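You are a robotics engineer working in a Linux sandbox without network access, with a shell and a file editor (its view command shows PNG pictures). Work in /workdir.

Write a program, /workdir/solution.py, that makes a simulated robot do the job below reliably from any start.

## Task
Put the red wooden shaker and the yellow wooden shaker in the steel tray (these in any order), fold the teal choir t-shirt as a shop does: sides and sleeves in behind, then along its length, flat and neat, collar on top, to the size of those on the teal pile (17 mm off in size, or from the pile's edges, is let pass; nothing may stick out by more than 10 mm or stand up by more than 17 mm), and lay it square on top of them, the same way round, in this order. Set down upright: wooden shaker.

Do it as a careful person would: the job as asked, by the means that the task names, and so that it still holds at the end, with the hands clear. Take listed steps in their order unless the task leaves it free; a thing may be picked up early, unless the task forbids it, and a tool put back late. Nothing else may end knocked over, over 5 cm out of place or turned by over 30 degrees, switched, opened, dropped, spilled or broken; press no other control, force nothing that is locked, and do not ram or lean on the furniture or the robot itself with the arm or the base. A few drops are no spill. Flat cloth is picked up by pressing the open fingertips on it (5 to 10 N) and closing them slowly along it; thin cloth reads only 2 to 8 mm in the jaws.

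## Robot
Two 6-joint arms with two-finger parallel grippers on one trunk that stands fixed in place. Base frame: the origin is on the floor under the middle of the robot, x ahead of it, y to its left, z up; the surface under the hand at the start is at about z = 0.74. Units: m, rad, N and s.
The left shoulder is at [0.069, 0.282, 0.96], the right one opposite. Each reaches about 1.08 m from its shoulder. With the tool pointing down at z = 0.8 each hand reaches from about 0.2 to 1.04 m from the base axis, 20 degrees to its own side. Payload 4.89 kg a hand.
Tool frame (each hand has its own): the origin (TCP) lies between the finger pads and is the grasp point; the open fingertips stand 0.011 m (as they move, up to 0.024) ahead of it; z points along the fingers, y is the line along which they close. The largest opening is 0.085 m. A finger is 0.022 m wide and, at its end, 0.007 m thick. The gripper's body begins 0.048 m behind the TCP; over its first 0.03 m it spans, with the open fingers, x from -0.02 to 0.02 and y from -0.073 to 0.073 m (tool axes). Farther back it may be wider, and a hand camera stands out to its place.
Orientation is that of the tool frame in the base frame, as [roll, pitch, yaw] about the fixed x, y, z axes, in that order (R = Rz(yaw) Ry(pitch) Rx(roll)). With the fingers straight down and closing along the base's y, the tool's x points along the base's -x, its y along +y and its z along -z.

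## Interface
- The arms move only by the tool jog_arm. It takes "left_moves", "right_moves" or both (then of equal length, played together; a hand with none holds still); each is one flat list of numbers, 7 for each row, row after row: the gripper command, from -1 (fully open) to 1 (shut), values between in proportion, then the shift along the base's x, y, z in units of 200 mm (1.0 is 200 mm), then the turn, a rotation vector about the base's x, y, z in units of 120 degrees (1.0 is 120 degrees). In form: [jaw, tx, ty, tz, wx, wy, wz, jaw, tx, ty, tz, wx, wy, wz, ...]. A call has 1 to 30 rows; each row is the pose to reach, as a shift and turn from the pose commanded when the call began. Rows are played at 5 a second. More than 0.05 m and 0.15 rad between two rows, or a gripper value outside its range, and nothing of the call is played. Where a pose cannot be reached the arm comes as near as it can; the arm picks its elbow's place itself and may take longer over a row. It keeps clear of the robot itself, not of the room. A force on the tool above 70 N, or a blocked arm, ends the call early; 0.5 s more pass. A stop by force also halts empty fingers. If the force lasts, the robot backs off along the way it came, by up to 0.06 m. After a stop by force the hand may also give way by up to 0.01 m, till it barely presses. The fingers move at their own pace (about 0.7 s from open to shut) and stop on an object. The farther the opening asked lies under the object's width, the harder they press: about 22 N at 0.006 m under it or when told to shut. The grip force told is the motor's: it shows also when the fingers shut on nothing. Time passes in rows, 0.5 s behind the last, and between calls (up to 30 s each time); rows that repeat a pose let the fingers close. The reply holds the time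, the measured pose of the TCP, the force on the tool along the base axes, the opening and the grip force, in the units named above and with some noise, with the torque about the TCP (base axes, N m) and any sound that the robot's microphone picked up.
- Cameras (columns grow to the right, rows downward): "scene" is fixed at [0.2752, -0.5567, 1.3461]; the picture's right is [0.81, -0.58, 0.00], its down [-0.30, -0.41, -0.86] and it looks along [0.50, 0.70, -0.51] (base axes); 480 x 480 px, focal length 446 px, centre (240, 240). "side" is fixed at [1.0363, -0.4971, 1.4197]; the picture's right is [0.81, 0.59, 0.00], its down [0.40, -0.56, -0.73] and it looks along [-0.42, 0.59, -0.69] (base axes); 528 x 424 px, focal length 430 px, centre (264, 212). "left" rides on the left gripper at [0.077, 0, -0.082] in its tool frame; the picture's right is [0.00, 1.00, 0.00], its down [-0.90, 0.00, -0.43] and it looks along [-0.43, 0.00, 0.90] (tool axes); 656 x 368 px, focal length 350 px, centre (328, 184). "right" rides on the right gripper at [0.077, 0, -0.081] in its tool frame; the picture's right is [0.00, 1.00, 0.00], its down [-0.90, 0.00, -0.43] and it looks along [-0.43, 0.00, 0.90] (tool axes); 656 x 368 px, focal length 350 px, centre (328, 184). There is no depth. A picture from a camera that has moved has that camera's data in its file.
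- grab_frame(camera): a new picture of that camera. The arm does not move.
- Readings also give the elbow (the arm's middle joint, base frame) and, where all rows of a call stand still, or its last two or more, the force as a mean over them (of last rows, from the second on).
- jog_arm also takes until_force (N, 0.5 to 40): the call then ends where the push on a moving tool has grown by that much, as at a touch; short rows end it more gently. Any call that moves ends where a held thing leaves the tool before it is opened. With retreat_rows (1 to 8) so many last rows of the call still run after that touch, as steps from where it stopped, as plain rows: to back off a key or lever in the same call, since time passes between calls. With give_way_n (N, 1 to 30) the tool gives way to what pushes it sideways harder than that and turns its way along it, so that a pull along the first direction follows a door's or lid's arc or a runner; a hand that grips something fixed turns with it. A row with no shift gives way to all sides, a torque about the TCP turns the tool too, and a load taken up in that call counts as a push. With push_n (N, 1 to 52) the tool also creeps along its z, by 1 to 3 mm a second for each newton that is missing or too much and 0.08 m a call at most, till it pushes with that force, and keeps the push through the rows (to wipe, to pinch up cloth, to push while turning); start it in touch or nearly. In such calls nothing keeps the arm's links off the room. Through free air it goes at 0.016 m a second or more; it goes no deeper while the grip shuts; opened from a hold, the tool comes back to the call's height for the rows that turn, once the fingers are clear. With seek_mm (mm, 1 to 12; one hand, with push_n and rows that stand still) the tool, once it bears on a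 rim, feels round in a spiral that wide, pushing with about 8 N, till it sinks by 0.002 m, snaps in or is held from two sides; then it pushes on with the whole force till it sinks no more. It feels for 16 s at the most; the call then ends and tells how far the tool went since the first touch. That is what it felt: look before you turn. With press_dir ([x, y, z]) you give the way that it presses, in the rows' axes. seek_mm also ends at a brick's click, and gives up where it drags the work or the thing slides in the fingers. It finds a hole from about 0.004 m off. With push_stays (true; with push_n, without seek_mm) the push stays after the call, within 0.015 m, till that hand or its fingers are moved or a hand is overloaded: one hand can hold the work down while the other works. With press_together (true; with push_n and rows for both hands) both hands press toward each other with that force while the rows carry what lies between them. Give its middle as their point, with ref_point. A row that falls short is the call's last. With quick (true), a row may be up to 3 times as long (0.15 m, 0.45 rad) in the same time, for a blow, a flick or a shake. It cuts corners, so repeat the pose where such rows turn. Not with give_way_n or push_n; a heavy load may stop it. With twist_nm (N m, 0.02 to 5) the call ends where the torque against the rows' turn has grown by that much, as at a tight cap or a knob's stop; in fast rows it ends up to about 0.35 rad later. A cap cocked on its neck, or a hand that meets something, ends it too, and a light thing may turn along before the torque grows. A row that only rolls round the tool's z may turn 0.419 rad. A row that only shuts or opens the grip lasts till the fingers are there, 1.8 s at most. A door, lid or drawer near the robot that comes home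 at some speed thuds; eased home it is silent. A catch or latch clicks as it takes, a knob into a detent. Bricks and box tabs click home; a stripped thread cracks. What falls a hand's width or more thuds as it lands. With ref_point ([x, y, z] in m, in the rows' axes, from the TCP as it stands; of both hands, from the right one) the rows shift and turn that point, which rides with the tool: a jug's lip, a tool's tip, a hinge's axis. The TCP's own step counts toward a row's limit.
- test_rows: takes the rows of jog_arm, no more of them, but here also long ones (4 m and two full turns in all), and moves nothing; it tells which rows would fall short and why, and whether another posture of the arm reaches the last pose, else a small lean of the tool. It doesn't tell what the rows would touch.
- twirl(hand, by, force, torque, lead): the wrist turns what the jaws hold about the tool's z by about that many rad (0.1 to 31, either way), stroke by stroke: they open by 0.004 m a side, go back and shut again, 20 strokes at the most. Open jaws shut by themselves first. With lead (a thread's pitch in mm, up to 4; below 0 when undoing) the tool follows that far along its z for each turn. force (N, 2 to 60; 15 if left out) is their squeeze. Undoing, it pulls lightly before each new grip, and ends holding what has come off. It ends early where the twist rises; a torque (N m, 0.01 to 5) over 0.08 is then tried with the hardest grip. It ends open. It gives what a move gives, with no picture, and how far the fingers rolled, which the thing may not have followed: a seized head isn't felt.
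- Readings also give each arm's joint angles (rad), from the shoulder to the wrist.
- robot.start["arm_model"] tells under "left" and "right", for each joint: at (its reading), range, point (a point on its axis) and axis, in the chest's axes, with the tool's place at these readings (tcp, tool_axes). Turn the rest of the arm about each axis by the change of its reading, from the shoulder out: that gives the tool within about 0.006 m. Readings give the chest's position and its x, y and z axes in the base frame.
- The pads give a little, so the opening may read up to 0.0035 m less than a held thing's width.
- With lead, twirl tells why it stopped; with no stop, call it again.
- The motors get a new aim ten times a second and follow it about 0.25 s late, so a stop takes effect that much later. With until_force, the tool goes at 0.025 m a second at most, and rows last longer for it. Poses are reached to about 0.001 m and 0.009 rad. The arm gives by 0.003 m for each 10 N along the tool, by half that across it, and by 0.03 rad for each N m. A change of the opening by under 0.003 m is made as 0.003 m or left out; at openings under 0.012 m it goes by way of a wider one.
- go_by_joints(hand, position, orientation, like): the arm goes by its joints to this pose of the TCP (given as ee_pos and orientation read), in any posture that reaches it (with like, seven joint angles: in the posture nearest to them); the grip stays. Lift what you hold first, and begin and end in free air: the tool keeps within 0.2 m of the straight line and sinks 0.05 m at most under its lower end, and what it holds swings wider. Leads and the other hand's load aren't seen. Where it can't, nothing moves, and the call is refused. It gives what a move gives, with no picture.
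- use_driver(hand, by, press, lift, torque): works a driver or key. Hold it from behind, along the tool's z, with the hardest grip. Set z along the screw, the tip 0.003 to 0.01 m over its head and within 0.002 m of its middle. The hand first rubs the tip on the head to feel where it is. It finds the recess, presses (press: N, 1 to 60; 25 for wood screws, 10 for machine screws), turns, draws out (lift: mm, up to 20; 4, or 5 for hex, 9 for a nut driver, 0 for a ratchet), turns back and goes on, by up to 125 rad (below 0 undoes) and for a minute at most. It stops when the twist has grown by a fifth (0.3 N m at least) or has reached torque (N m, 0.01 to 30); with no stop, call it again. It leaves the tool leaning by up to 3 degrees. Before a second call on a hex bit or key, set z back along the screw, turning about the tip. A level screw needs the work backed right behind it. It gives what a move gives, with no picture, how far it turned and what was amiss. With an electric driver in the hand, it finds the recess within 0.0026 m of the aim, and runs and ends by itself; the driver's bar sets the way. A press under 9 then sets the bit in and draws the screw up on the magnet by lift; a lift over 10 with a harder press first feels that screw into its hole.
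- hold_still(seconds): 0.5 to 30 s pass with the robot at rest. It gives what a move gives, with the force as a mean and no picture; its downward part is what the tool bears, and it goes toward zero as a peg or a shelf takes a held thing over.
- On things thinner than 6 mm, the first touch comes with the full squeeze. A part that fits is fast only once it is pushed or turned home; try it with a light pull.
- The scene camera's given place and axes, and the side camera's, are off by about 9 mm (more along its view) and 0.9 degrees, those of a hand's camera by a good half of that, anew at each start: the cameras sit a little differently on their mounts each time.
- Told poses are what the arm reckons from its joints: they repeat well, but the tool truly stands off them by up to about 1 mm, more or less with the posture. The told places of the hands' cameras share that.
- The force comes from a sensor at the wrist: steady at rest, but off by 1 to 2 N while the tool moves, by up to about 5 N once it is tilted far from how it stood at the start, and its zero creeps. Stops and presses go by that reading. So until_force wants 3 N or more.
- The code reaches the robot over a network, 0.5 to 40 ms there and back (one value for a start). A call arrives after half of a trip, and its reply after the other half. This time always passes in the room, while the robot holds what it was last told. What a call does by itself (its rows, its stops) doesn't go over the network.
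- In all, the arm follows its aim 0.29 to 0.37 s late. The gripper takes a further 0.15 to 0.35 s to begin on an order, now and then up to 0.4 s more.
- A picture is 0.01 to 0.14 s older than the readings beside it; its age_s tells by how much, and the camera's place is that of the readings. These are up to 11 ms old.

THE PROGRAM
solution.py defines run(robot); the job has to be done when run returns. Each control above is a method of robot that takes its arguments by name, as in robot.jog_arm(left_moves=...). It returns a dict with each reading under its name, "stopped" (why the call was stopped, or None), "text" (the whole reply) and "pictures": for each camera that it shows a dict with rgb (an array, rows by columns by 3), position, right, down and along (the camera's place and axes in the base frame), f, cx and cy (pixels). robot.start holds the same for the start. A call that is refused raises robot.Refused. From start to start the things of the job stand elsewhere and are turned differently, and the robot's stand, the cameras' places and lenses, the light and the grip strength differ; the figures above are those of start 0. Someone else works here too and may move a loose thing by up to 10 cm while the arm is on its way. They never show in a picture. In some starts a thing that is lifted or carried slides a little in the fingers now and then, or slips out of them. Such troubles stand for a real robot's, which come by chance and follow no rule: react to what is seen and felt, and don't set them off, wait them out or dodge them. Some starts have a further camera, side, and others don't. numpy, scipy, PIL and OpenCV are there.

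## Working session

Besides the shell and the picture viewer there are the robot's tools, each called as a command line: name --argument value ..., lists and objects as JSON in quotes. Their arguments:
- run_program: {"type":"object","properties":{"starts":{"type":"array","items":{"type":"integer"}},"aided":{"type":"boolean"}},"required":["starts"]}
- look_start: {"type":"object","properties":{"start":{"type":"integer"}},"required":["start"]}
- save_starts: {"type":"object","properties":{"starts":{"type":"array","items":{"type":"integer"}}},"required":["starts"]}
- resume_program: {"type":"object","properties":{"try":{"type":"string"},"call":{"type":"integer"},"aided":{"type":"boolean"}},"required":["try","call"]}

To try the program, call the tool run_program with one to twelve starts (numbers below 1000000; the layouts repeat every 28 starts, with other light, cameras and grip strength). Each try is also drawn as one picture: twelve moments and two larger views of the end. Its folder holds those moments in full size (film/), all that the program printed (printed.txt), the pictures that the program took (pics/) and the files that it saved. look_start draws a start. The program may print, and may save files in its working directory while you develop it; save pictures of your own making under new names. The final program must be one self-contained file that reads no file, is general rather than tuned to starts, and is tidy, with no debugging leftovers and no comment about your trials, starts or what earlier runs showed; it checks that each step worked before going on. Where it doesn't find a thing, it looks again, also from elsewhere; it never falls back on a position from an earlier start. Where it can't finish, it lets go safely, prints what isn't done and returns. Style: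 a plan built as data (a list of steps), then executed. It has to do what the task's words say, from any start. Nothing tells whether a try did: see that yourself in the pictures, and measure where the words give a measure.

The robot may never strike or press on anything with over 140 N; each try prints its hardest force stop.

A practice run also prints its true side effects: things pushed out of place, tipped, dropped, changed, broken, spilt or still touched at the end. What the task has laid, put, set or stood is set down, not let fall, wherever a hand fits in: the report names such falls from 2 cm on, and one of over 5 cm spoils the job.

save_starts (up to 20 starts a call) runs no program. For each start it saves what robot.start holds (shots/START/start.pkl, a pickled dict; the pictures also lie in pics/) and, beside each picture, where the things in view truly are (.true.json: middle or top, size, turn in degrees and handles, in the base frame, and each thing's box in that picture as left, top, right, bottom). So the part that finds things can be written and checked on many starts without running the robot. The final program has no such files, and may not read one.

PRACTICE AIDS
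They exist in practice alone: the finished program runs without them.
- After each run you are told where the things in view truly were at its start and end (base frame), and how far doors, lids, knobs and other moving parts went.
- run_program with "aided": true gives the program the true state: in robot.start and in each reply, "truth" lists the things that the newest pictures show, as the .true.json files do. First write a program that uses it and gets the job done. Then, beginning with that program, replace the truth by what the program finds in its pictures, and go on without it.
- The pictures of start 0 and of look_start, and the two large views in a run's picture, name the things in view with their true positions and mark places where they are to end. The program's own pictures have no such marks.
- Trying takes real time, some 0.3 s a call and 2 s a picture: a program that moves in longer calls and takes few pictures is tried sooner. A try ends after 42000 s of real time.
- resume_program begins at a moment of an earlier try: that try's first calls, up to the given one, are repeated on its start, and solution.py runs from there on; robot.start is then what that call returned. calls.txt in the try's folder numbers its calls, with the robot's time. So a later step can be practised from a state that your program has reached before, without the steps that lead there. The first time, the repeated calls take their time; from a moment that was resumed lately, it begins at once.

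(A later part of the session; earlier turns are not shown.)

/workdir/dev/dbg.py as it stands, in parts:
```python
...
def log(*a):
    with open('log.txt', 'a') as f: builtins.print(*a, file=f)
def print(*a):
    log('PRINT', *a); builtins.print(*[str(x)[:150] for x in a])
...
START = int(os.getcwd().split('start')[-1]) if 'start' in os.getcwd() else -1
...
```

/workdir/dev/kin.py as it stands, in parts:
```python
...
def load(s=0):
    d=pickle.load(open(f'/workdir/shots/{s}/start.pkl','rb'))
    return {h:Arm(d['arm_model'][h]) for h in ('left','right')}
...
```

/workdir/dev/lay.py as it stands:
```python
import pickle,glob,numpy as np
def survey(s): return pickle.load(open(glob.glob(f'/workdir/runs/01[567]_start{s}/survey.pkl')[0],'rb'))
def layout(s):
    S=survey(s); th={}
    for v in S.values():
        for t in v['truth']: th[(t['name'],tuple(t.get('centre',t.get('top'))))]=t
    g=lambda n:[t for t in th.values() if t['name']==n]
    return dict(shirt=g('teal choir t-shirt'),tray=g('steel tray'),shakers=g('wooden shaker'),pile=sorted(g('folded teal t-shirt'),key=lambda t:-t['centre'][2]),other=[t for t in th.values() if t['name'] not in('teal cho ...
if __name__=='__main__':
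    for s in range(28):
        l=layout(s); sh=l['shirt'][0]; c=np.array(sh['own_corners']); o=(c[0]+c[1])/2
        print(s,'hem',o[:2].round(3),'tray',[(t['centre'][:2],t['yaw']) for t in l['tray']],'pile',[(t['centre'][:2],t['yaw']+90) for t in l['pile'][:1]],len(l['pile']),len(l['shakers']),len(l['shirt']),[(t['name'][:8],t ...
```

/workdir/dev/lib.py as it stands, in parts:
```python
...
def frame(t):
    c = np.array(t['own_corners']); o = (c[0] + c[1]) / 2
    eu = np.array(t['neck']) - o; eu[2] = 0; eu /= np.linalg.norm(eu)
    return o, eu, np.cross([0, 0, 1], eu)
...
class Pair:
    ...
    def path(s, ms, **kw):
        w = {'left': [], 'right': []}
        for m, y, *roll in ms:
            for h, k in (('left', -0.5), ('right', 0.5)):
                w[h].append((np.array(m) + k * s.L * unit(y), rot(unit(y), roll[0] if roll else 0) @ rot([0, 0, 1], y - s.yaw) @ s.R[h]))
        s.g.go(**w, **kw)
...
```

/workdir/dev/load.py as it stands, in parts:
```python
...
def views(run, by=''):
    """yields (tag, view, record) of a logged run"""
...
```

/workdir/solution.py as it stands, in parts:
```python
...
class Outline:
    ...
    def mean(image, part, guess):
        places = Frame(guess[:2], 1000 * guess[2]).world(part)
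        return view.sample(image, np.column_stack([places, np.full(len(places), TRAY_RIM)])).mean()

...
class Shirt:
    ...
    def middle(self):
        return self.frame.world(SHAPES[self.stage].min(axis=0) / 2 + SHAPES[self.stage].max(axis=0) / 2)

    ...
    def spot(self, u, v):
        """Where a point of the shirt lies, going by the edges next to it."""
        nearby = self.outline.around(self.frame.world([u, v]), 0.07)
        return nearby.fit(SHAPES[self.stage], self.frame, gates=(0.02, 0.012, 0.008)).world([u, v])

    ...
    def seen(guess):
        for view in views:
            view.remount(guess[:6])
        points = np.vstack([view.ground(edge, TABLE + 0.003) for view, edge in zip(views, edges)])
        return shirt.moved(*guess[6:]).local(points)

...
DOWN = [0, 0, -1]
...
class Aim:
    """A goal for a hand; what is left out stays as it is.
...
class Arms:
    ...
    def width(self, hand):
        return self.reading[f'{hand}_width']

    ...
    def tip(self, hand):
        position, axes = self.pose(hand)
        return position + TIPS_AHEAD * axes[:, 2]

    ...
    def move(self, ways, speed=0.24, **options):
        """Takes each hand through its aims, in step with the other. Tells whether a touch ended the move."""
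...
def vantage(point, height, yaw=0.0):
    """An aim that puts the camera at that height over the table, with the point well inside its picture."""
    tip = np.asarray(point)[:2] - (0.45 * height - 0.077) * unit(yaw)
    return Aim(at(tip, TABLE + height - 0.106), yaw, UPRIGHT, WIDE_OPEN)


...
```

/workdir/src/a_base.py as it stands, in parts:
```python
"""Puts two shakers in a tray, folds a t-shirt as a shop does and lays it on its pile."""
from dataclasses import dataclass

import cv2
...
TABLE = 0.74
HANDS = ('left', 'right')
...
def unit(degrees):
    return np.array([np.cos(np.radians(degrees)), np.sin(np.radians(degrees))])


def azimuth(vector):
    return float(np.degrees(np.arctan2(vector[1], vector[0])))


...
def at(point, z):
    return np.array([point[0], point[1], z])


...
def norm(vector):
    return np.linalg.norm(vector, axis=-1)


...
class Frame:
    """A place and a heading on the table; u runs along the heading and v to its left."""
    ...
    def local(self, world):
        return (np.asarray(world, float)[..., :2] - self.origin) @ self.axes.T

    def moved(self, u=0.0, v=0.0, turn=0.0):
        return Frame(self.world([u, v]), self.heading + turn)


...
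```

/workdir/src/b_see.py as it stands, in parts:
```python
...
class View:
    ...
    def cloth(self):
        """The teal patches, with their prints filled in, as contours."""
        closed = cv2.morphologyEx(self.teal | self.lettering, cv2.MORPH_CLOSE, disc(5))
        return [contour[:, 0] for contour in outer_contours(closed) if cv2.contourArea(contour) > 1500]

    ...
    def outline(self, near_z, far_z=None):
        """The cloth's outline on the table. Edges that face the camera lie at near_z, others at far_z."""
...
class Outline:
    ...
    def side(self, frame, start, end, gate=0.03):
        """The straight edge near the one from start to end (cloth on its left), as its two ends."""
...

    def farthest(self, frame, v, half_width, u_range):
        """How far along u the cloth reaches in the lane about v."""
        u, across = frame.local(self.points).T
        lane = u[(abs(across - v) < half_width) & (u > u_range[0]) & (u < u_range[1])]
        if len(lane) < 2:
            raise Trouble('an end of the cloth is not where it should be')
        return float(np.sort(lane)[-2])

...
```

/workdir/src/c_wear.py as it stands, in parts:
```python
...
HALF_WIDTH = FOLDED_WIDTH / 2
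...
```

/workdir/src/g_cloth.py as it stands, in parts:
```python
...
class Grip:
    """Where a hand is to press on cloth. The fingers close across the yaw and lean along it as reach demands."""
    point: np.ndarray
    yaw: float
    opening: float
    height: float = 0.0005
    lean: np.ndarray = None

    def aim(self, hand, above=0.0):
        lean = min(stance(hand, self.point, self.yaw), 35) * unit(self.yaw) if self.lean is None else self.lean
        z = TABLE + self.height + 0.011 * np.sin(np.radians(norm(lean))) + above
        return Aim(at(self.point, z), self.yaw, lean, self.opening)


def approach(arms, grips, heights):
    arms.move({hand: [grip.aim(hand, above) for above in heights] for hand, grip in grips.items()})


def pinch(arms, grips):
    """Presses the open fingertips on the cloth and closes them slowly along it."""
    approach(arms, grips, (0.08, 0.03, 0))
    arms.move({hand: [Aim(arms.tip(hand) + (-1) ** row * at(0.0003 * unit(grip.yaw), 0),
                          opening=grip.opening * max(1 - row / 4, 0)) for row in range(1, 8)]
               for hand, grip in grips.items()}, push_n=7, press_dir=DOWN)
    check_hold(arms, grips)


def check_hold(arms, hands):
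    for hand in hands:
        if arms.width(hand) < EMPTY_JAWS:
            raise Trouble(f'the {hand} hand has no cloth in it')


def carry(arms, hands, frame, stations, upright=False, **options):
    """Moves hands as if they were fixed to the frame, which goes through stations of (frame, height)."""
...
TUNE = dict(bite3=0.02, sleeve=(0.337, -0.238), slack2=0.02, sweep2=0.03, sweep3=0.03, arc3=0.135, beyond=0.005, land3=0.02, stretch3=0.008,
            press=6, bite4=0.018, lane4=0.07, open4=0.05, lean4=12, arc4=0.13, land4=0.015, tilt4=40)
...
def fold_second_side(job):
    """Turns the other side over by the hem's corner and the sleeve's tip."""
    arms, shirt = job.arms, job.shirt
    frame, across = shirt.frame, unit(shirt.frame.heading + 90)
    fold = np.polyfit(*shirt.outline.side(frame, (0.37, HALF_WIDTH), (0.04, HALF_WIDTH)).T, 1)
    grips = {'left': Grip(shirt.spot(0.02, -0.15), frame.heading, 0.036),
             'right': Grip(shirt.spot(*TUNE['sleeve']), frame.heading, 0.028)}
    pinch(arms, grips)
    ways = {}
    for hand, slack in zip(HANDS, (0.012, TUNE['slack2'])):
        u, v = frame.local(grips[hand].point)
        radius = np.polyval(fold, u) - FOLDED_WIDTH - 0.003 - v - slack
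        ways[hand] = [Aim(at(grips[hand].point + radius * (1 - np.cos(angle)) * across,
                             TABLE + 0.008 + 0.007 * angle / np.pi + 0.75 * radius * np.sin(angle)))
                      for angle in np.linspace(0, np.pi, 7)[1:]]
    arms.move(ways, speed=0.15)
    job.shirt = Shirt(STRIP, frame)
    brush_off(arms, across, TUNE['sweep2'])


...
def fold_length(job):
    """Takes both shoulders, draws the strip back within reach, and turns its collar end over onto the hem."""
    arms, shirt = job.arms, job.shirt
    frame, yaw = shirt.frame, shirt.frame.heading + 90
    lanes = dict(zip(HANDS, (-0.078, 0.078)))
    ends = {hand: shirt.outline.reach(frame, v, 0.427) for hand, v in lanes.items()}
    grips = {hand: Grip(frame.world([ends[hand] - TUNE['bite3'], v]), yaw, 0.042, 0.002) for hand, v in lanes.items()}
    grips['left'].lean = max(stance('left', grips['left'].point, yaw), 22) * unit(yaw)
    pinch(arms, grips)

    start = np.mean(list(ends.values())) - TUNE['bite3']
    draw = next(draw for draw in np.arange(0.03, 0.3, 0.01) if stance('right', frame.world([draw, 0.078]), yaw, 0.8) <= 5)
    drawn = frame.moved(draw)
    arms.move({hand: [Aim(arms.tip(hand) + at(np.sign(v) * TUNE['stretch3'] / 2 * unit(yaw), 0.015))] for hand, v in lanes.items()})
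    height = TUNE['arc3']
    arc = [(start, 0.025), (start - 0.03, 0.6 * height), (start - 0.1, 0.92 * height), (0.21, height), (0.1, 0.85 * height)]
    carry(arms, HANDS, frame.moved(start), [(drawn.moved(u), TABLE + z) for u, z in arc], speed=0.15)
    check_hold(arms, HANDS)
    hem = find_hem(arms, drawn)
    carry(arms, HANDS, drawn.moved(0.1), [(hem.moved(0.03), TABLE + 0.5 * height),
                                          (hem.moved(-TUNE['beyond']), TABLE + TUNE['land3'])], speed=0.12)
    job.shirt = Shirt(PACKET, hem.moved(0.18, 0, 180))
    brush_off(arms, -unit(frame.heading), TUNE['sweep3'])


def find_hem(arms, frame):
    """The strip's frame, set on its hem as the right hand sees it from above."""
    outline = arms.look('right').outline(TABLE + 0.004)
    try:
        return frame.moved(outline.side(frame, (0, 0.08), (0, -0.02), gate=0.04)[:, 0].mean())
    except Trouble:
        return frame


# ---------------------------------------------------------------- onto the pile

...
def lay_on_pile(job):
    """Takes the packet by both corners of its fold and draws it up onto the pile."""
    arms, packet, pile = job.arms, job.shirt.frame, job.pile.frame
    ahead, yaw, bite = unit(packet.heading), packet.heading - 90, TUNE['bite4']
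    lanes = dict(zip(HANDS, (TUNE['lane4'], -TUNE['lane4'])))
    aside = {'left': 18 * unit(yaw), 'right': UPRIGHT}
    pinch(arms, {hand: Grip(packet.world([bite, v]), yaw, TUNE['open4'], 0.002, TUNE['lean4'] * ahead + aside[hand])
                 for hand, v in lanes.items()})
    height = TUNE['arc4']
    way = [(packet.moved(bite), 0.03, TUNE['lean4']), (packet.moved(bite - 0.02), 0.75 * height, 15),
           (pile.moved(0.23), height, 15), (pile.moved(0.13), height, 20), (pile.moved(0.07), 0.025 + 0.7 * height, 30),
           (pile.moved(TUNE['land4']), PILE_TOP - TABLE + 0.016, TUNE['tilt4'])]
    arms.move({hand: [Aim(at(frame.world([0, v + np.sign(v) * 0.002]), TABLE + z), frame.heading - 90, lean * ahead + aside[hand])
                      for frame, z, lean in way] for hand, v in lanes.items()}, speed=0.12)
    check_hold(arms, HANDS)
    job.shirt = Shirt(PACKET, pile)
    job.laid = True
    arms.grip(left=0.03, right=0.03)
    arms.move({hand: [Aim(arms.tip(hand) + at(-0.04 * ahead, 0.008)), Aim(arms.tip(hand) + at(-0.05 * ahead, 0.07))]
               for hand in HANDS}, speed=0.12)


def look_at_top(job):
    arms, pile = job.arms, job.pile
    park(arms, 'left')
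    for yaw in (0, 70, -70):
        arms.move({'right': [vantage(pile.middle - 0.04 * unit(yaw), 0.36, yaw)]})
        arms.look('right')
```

View /workdir/dev/m.png

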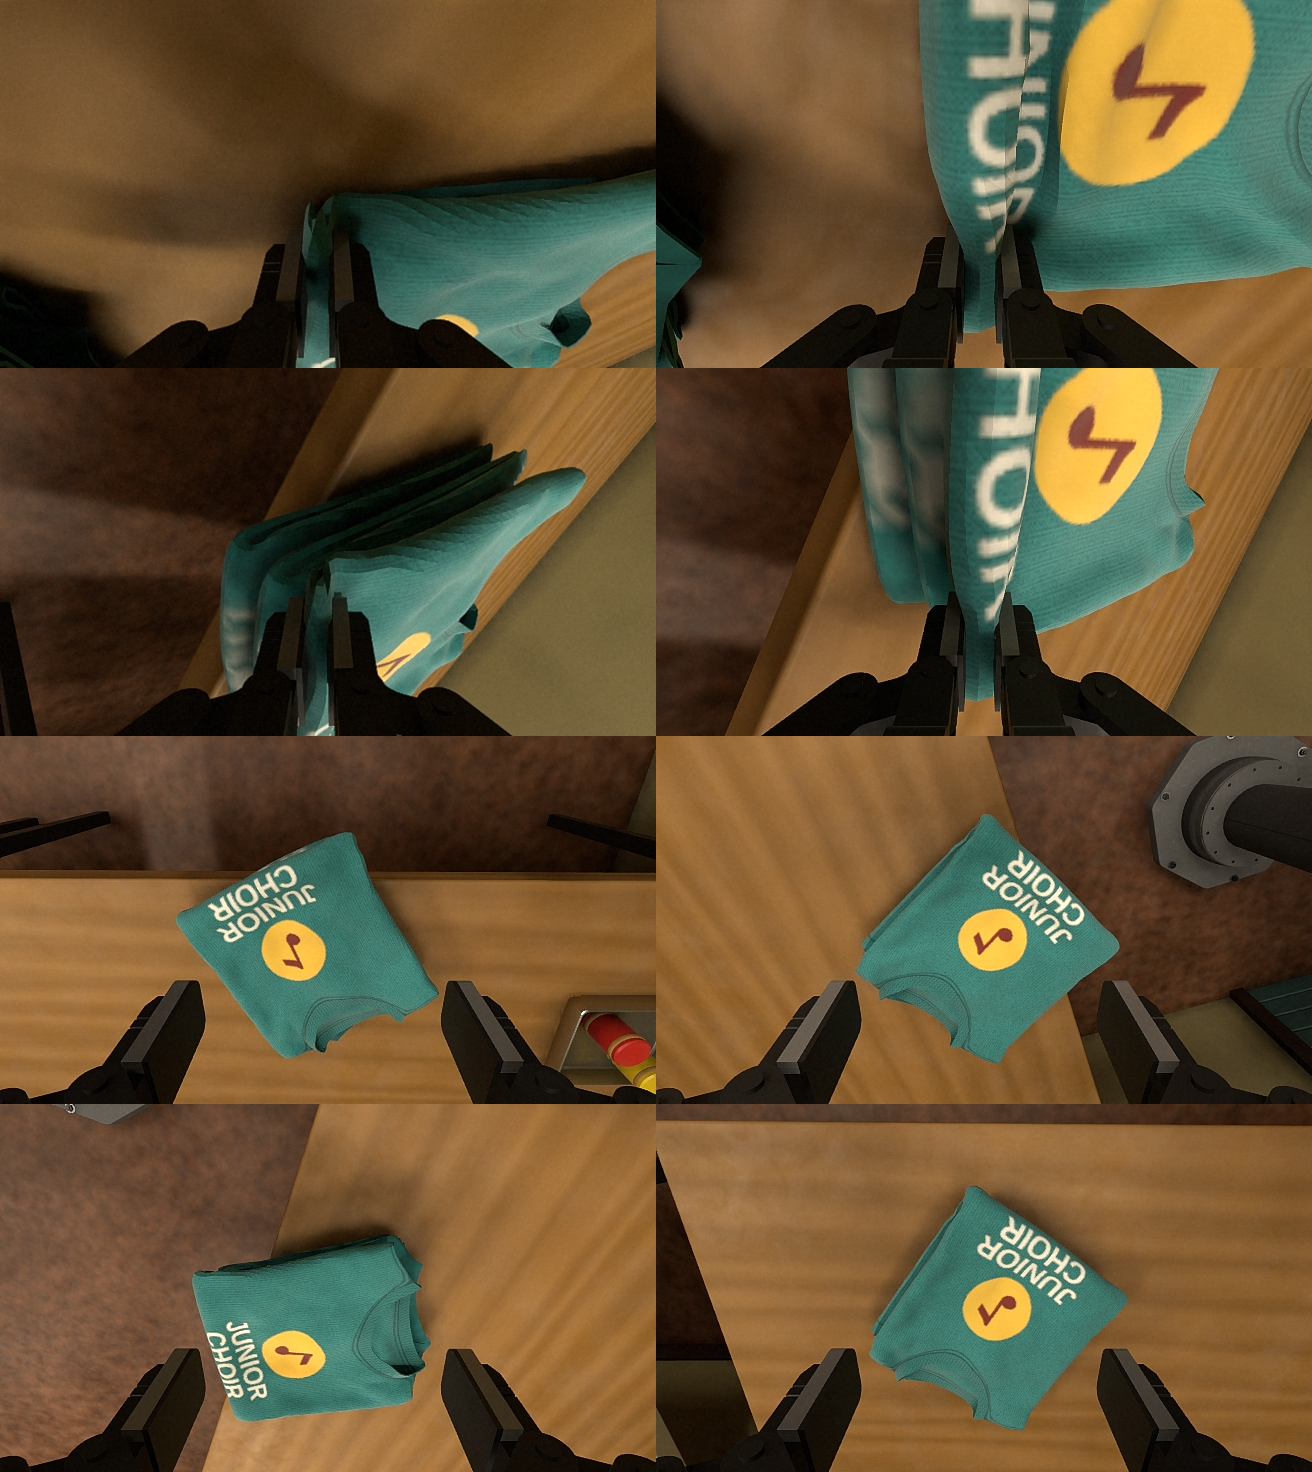

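```bash
cd /workdir && cat dev/t13.py; python3 dev/t13.py 024; python3 dev/t13.py 025; python3 dev/sv.py 024 look_at_shirt -1 all 0.75 0.25 4 -135
```

```text
import re,glob,sys,json,numpy as np
np.set_printoptions(precision=1,suppress=True)
for d in sorted(glob.glob(f'/workdir/runs/{sys.argv[1]}_start*'),key=lambda d:int(d.split('start')[-1])):
    L=open(d+'/log.txt').read().split('\n')
    def hands(l): return {h:(np.array(p.split(),float),float(w),eval(F)) for h,p,w,F in re.findall(r'([lr]): \[([^\]]*)\] y=\S+ l=\S+ w=(\S+) F=(\[[^\]]*\])',l)}
    T=lambda l: eval('('+l.split('teal choir t')[1].replace(']] [',']], [').replace('] 0.','], 0.')+')')
    i=[i for i,l in enumerate(L) if 'fold_second_side/pinch' in l][0]; H=hands(L[i]); H0=hands(L[i-1])
    t=T([l for l in L[:i] if 'T teal' in l][-1]); c=np.array(t[0]); tip=c[2+c[2:,0].argmin()]; hem=c[c[:2,0].argmin()]
    j=[j for j,l in enumerate(L) if j>i and 'find_shirt (2' in l][0]; t2=T([l for l in L[:j] if 'T teal' in l][-1])
    print(d.split('start')[-1],'R bite',(H['r'][0]-tip)[:2]*1000,'w',H['r'][1],'F0',H0['r'][2][2],'| L',(H['l'][0]-hem)[:2]*1000,H['l'][1],'| top',t2[2],L[j].split('array')[-1],[hands(l).get('l',hands(l).get('r'))[1] for l in L if 'fold_first_side/pinch' in l], L[0][L[0].find('sweep2'):][:16])
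0 R bite [14.  9.] w 0.0019 F0 5.4 | L [ 13. -20.] 0.0084 | top 0.768 ([0.44 , 0.185])) [0.0041, 0.0031] sweep2': 0.03, '
1 R bite [12. 10.] w 0.002 F0 3.4 | L [ 17. -19.] 0.0071 | top 0.763 ([0.44 , 0.182])) [0.0041, 0.0032] sweep2': 0.015, 
2 R bite [14. 10.] w 0.0035 F0 8.4 | L [ 17. -18.] 0.0084 | top 0.771 ([0.442, 0.184])) [0.0041, 0.0032] sweep2': 0.03, '
3 R bite [14. 10.] w 0.0021 F0 5.7 | L [ 15. -19.] 0.0036 | top 0.764 ([0.44, 0.18])) [0.0027, 0.0036] sweep2': 0.015, 
4 R bite [12. 11.] w 0.0024 F0 5.2 | L [ 18. -19.] 0.0039 | top 0.765 ([0.437, 0.18 ])) [0.0039, 0.0033] sweep2': 0.03, '
5 R bite [17. 13.] w 0.002 F0 6.8 | L [ 20. -16.] 0.0048 | top 0.77 ([0.44, 0.18])) [0.0031, 0.0036] sweep2': 0.015, 
8 R bite [14. 11.] w 0.0029 F0 8.2 | L [ 18. -19.] 0.0031 | top 0.768 ([0.44 , 0.181])) [0.0043, 0.0072] sweep2': 0.03, '
9 R bite [15.  9.] w 0.0021 F0 6.6 | L [ 15. -18.] 0.0028 | top 0.773 ([0.436, 0.179])) [0.0028, 0.0028] sweep2': 0.015, 
13 R bite [14. 10.] w 0.0022 F0 5.7 | L [ 16. -19.] 0.004 | top 0.769 ([0.439, 0.179])) [0.0036, 0.0032] sweep2': 0.03, '
19 R bite [15.  9.] w 0.0023 F0 2.0 | L [ 18. -18.] 0.003 | top 0.768 ([0.441, 0.179])) [0.0042, 0.0027] sweep2': 0.015, 
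24 R bite [13. 12.] w 0.0015 F0 6.0 | L [ 17. -17.] 0.0036 | top 0.78 ([0.437, 0.183])) [0.0032, 0.0029] sweep2': 0.03, '
27 R bite [14. 10.] w 0.0024 F0 5.2 | L [ 18. -19.] 0.0032 | top 0.773 ([0.435, 0.179])) [0.0028, 0.0032] sweep2': 0.015, 
0 R bite [14.  4.] w 0.0012 F0 5.6 | L [ 17. -18.] 0.0031 | top 0.776 ([0.441, 0.192])) [0.0036, 0.0031] sweep2': 0.03, '
1 R bite [13.  4.] w 0.0 F0 5.2 | L [ 17. -19.] 0.0071 | top 0.765 ([0.438, 0.193])) [0.0041, 0.0036] sweep2': 0.03, '
2 R bite [20.  1.] w 0.0016 F0 6.6 | L [ 16. -19.] 0.0032 | top 0.773 ([0.441, 0.189])) [0.0041, 0.0032] sweep2': 0.03, '
3 R bite [20. -2.] w 0.0015 F0 7.4 | L [ 15. -18.] 0.0036 | top 0.77 ([0.439, 0.182])) [0.0036, 0.0033] sweep2': 0.03, '
4 R bite [12.  5.] w 0.0009 F0 3.5 | L [ 19. -17.] 0.0036 | top 0.766 ([0.44 , 0.194])) [0.0027, 0.0033] sweep2': 0.03, '
5 R bite [15.  6.] w 0.0 F0 8.2 | L [ 20. -16.] 0.0076 | top 0.771 ([0.435, 0.192])) [0.0036, 0.0036] sweep2': 0.03, '
8 R bite [18.  0.] w 0.0019 F0 5.2 | L [ 18. -20.] 0.0055 | top 0.766 ([0.438, 0.186])) [0.0041, 0.0036] sweep2': 0.03, '
9 R bite [20. -3.] w 0.0018 F0 3.4 | L [ 14. -19.] 0.0032 | top 0.777 ([0.436, 0.179])) [0.0028, 0.0028] sweep2': 0.03, '
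13 R bite [13.  3.] w 0.0014 F0 6.6 | L [ 18. -19.] 0.0072 | top 0.765 ([0.442, 0.191])) [0.0029, 0.0076] sweep2': 0.03, '
19 R bite [16.  2.] w 0.0019 F0 2.2 | L [ 17. -20.] 0.0084 | top 0.767 ([0.442, 0.185])) [0.0042, 0.0034] sweep2': 0.03, '
24 R bite [20.  1.] w 0.0015 F0 6.1 | L [ 19. -18.] 0.0044 | top 0.774 ([0.439, 0.19 ])) [0.0036, 0.0032] sweep2': 0.03, '
27 R bite [18. -1.] w 0.0016 F0 3.5 | L [ 16. -20.] 0.0056 | top 0.772 ([0.439, 0.177])) [0.0032, 0.0036] sweep2': 0.03, '
```

View /workdir/dev/m.png

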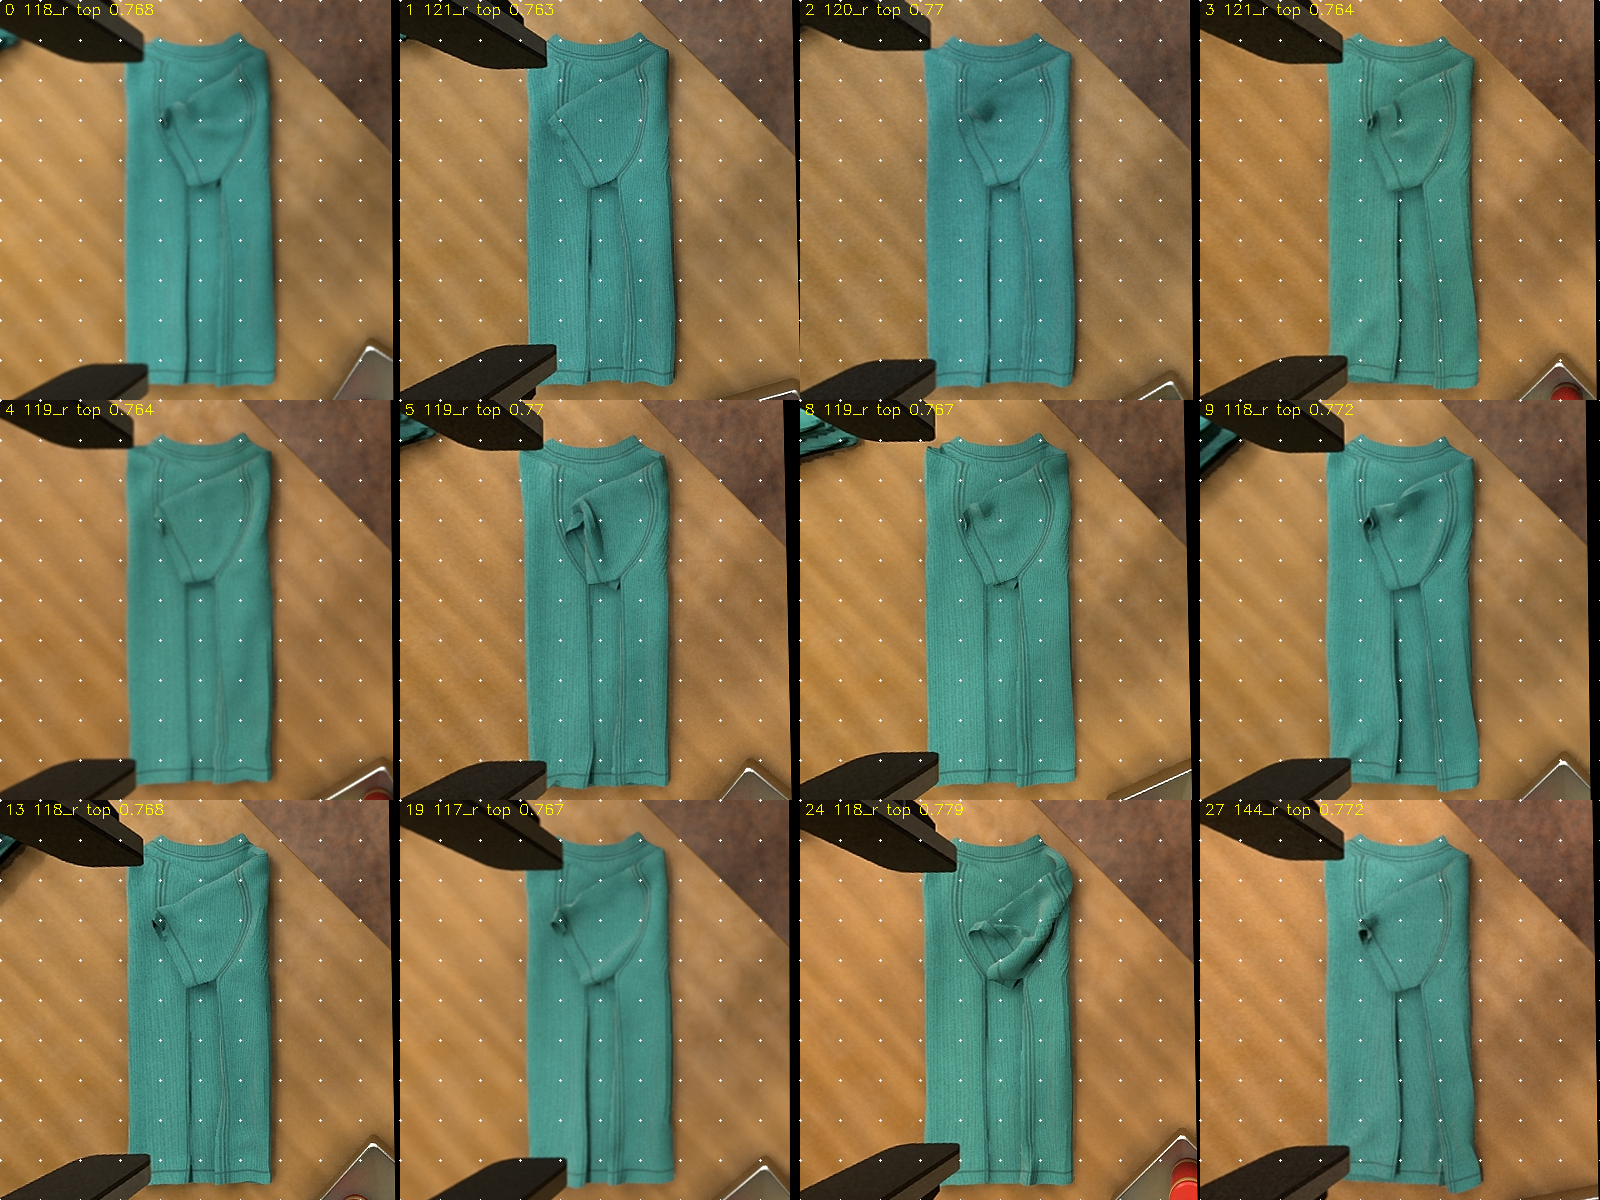

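```bash
cd /workdir && tail -1 runs/027_start24/views.txt | python3 -c "
import json,sys
r=json.loads(sys.stdin.read())
for t in r['truth']: print(t)"; python3 - <<'E'
import cv2,glob,numpy as np,json,os
ims=[]
for s in (1,2,4,13,19,27):
    d=f'/workdir/runs/025_start{s}'
    fs=[f for f in sorted(glob.glob(d+'/pics/*.png')) if not os.path.basename(f).startswith('000')]
    L=[(f,r) for f,r in zip(fs,map(json.loads,open(d+'/views.txt'))) if 'find_hem' in r['by']]
    for f,r in L[:2]:
        im=cv2.resize(cv2.convertScaleAbs(cv2.imread(f),alpha=1.3),None,fx=.6,fy=.6,interpolation=cv2.INTER_AREA); cv2.putText(im,f"{s} {r['hand']}",(4,14),0,.5,(0,255,255)); ims.append(im)
cv2.imwrite('/workdir/dev/m.png',np.vstack([np.hstack(ims[i:i+4]) for i in range(0,12,4)]))
E
```

```text
{'name': 'wooden shaker', 'centre': [0.834, 0.165, 0.774], 'size': [0.042, 0.042, 0.06], 'yaw': -33.0, 'tilt': 0, 'foot_top_z': [0.744, 0.804]}
{'name': 'wooden shaker', 'centre': [0.886, 0.216, 0.774], 'size': [0.042, 0.042, 0.06], 'yaw': -166.0, 'tilt': 0, 'foot_top_z': [0.744, 0.804]}
{'name': 'teal choir t-shirt', 'centre': [0.826, -0.57, 0.792], 'corners': [[0.864, -0.705, 0.796], [0.963, -0.537, 0.801], [0.799, -0.439, 0.796], [0.691, -0.591, 0.793]], 'top_z': 0.811, 'own_corners': [[0.913, -0.599, 0.792], [0.88, -0.64, 0.789], [0.891, -0.549, 0.796], [0.869, -0.578, 0.788]], 'lies_open': 0.29, 'neck': [0.921, -0.629, 0.783]}
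{'name': 'folded teal t-shirt', 'centre': [0.848, -0.581, 0.771], 'size': [0.189, 0.229, 0.021], 'yaw': -120.0, 'tilt': 0, 'foot_top_z': [0.761, 0.782]}
{'name': 'folded teal t-shirt', 'centre': [0.842, -0.578, 0.75], 'size': [0.189, 0.229, 0.021], 'yaw': -122.0, 'tilt': 0, 'foot_top_z': [0.738, 0.762]}
{'name': 'steel tray', 'centre': [0.861, 0.19, 0.755], 'size': [0.15, 0.13, 0.03], 'yaw': -90.0, 'tilt': 0, 'foot_top_z': [0.74, 0.77]}
```

View /workdir/dev/m.png

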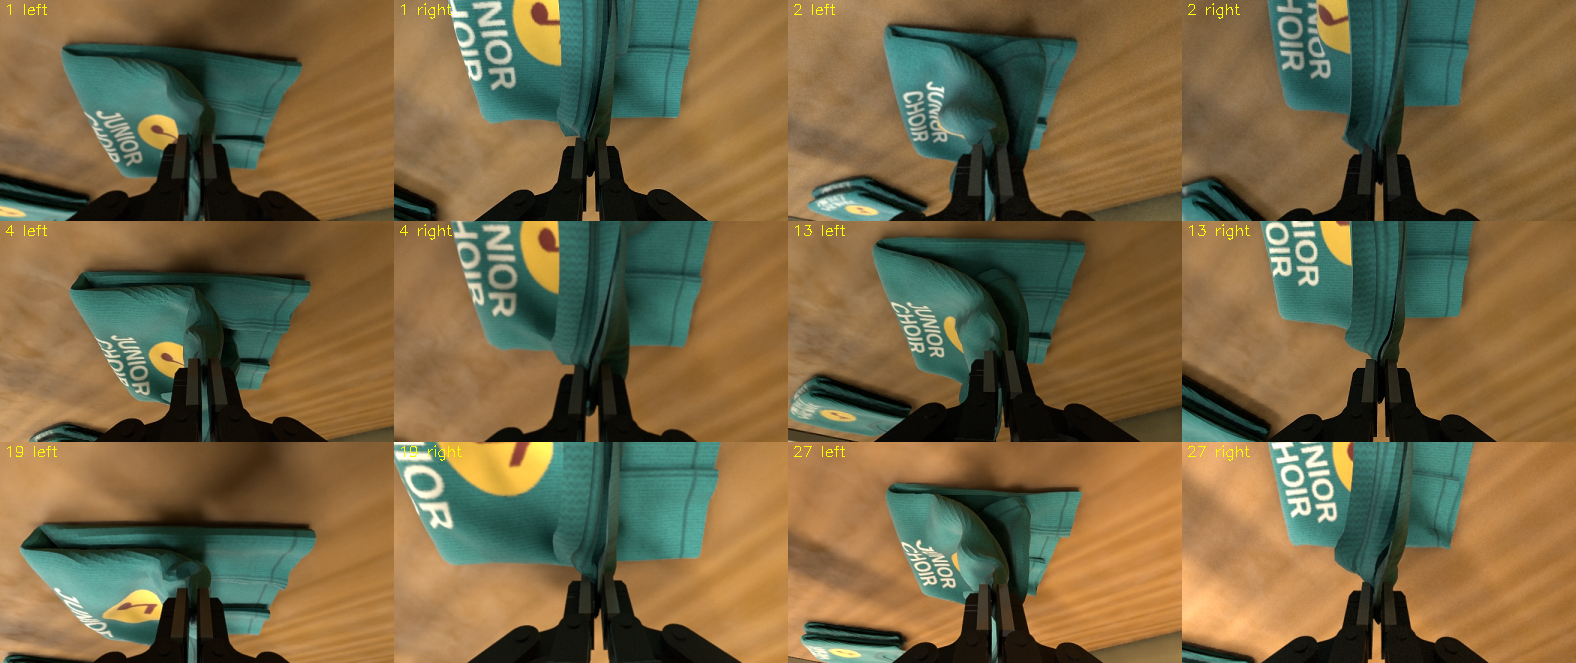

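```bash
cd /workdir && cat > dev/t17.py <<'E'
exec(open('/workdir/dev/load.py').read())
np.set_printoptions(precision=1,suppress=True)
import re
run=sys.argv[1]
for d in sorted(glob.glob(f'/workdir/runs/{run}_start*'),key=lambda d:int(d.split('start')[-1])):
    s=d.split('start')[-1]
    L=[(v,r) for _,v,r in views(f'{run}_start{s}','find_hem') if f'start{s}/' in r['file']][:2]
    if len(L)<2: continue
    tips={r['hand']:np.array(r['pose'][0])+.024*np.array(r['pose'][1])[:,2] for v,r in L}
    a=tips['right']-tips['left']; F=Frame((tips['left']+tips['right'])[:2]/2,azimuth(a)-90).moved(-.1)
    O={r['hand']:v.outline(TABLE+.004,TABLE+.007) for v,r in L}
    out=[]
    for h,seg in (('left',((.0,-HALF_WIDTH),(.06,-HALF_WIDTH))),('right',((.06,HALF_WIDTH),(.0,HALF_WIDTH))),('left',((0,.02),(0,-.085))),('right',((0,.085),(0,-.02)))):
        try: e=O[h].side(F,*seg,gate=.03)*1000; out.append(e[:,1] if seg[0][1]==seg[1][1] else e[:,0])
        except Trouble: out.append(None)
    print(s,'span %.0f'%(1000*norm(a[:2])),*out)
E
python3 dev/t17.py 025
```

```text
0 span 159 [-64.3 -75.6] [114.7 117.7] [10.8 -6.4] [ 8.7 11.8]
1 span 159 [-80.4 -85.4] [100.8  99.5] [12.6  6.1] [ 8.6 12. ]
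2 span 158 [-85.4 -85.7] [99.5 96.3] [16.  13.4] [10.8 15.2]
3 span 157 [-81.6 -81.2] [92.3 92.5] [8.6 1.3] [3.8 7.1]
4 span 159 [-82.6 -88.4] [104.7 104. ] [9. 3.] [5.5 8.1]
5 span 156 [ -99.7 -102.2] [96.  95.9] [17.4 19.4] [ 7.8 16.2]
8 span 164 [-85. -87.] [103.9 104.9] [ 1.2 11.6] [12.7 15.4]
9 span 165 [-69.6 -82.3] [92.9 87.8] [-0.7 13.8] [10.8 11. ]
13 span 164 [ -99.6 -101.6] [93.5 89.7] [13.  11.2] [ 9.7 14.7]
19 span 165 [-89.2 -91.1] [93.4 90.3] [15.4  6.5] [11.9 16.8]
24 span 164 [-79.7 -84.6] [100.7  98.4] [12.8 10.4] [6.6 9.8]
27 span 164 [-82.  -76.1] [100.3  99. ] [13.8  4.7] [13.   9.2]
```

```bash
cd /workdir && python3 - <<'E'
import re
g=open('src/g_cloth.py').read()
g=g.replace('''    lean: np.ndarray = None

    def aim(''','''    lean: np.ndarray = None
    least: float = 0.002

    def aim(''').replace('''    """Where a hand is to press on cloth. The fingers close across the yaw and lean along it as reach demands."""''','''    """Where a hand is to press on cloth, and the least that its jaws read when they have taken all layers.

    The fingers close across the yaw and lean along it as reach demands.
    """''')
a=g.index('def pinch('); b=g.index('def check_hold')
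g=g[:a]+'''def pinch(arms, grips):
    """Presses the open fingertips on the cloth and closes them slowly along it. Too thin a bite is taken anew."""
    approach(arms, grips, (0.08, 0.03, 0))
    for retries in (2, 1, 0):
        arms.move({hand: [Aim(arms.tip(hand) + (-1) ** row * at(0.0003 * unit(grip.yaw), 0),
                              opening=grip.opening * max(1 - row / 4, 0)) for row in range(1, 8)]
                   for hand, grip in grips.items()}, push_n=7, press_dir=DOWN)
        grips = {hand: replace(grip, opening=grip.opening + 0.01) for hand, grip in grips.items()
                 if arms.width(hand) < grip.least}
        if not grips or not retries:
            return check_hold(arms, grips)
        arms.grip(**{hand: grip.opening - 0.01 for hand, grip in grips.items()})
        approach(arms, grips, (0.015, 0))


'''+g[b:]
g=g.replace('''             'right': Grip(shirt.spot(*TUNE['sleeve']), frame.heading, 0.028)}''','''             'right': Grip(shirt.spot(*TUNE['sleeve']), frame.heading - TUNE['twist2'], TUNE['open2'], least=0.0018)}''')
g=g.replace('''TABLE + 0.008 + 0.007 * angle / np.pi + 0.75 * radius * np.sin(angle)))
''','''TABLE + 0.008 + 0.007 * angle / np.pi + 0.75 * radius * np.sin(angle)),
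                          frame.heading + (grips[hand].yaw - frame.heading) * np.cos(angle))
''')
g=g.replace("yaw, 0.042, 0.002) for hand","yaw, 0.042, 0.002, least=0.0026) for hand").replace("TUNE['lean4'] * ahead + aside[hand])\n                 for","TUNE['lean4'] * ahead + aside[hand], 0.005)\n                 for")
a=g.index('def find_hem('); b=g.index('# ---------------------------------------------------------------- onto')
g=g[:a]+'''def find_hem(arms, frame):
    """The strip's frame, set on the middle of its hem as the hands see it from above."""
    left, right = (arms.look(hand).outline(TABLE + 0.004, TABLE + 0.007) for hand in HANDS)
    u = [left.offset(frame, (0, 0.02), (0, -0.085)), right.offset(frame, (0, 0.085), (0, -0.02))]
    v = [left.offset(frame, (0, -HALF_WIDTH), (0.06, -HALF_WIDTH)), right.offset(frame, (0.06, HALF_WIDTH), (0, HALF_WIDTH))]
    return frame.moved(*sum(u + v) / 2)


'''+g[b:]
g=re.sub(r"TUNE = dict\(.*\n.*\)","TUNE = dict(bite3=0.02, sleeve=(0.338, -0.239), open2=0.028, twist2=0, slack2=0.02, sweep2=0.03, sweep3=0.03, arc3=0.135, beyond=0.002, land3=0.02,\n            stretch3=0.008, bite4=0.018, lane4=0.07, open4=0.05, lean4=12, arc4=0.13, land4=0.026, tilt4=40)",g)
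g=g.replace('''    for yaw in (0, 70, -70):
        arms.move({'right': [vantage(pile.middle - 0.04 * unit(yaw), 0.36, yaw)]})''','''    for yaw in pile.frame.heading + np.array([0, 70, -70])[:1 if pile.middle[1] > -0.45 else 3]:
        arms.move({'right': [vantage(pile.middle - 0.04 * unit(yaw), 0.38, yaw)]})''')
open('src/g_cloth.py','w').write(g)
a=open('src/a_base.py').read().replace("import dataclass\n","import dataclass, replace\n"); open('src/a_base.py','w').write(a)
b=open('src/b_see.py').read()
b=b.replace('''    def farthest(''','''    def offset(self, frame, start, end):
        """How far an edge lies from where it is expected; not at all, if it is not seen."""
        try:
            return np.mean(self.side(frame, start, end, gate=0.035) - (start, end), axis=0)
        except Trouble:
            return np.zeros(2)

    def farthest(''')
open('src/b_see.py','w').write(b)
E
cat > dev/k5.py <<'E'

ORDER = [34, 35, 36, 38, 40, 42, 45, 48, 50, 53, 54, 55]
K = ORDER.index(START) if START in ORDER else 0
TUNE.update((dict(), dict(sleeve=(0.3384, -0.2415), open2=0.034, twist2=30), dict(sleeve=(0.336, -0.234), open2=0.04))[K % 3])
TUNE.update(arc3=(0.12, 0.15)[K % 2], arc4=(0.13, 0.1)[K // 6])
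log(TUNE)
_fh = find_hem
def find_hem(arms, frame):
    r = _fh(arms, frame); log('     hem', frame.local(r.origin)); return r
E
cat src/*.py dev/dbg.py dev/k5.py > solution.py; python3 -c "import solution"; rm -f log.txt; python3 - <<'E'
exec(open('/workdir/dev/load.py').read())
for s in (0,1,5,13):
    L=[(v,r) for _,v,r in views(f'025_start{s}','find_hem') if f'start{s}/' in r['file']][:2]
    tips={r['hand']:np.array(r['pose'][0])+.024*np.array(r['pose'][1])[:,2] for v,r in L}
    a=tips['right']-tips['left']; F=Frame((tips['left']+tips['right'])[:2]/2,azimuth(a)-90).moved(-.1)
    class A:
        def look(self,h): return [v for v,r in L if r['hand']==h][0]
    print(s,F.local(find_hem(A(),F).origin))
E
grep -h "fold_length/pinch" runs/025*/log.txt | grep -o "w=[0-9.]*" | tr '\n' ' '
```

```text
0 [0.00624452 0.02315176]
1 [0.00983076 0.0086218 ]
5 [ 0.01518932 -0.0025112 ]
13 [ 0.01216487 -0.00449691]
w=0.0041 w=0.0048 w=0.0053 w=0.006 w=0.004 w=0.004 w=0.0042 w=0.0046 w=0.0043 w=0.0041 w=0.004 w=0.0044 w=0.0032 w=0.0044 w=0.0039 w=0.0036 w=0.0045 w=0.0063 w=0.0031 w=0.0048 w=0.0041 w=0.0048 w=0.0038 w=0.0046 
```

```bash
cd /workdir && sed -i 's/beyond=0.002/beyond=0.004/' src/g_cloth.py && cat src/*.py dev/dbg.py dev/k5.py > solution.py; python3 -c "import solution"; rm -f log.txt
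```

```text
(no output)
```

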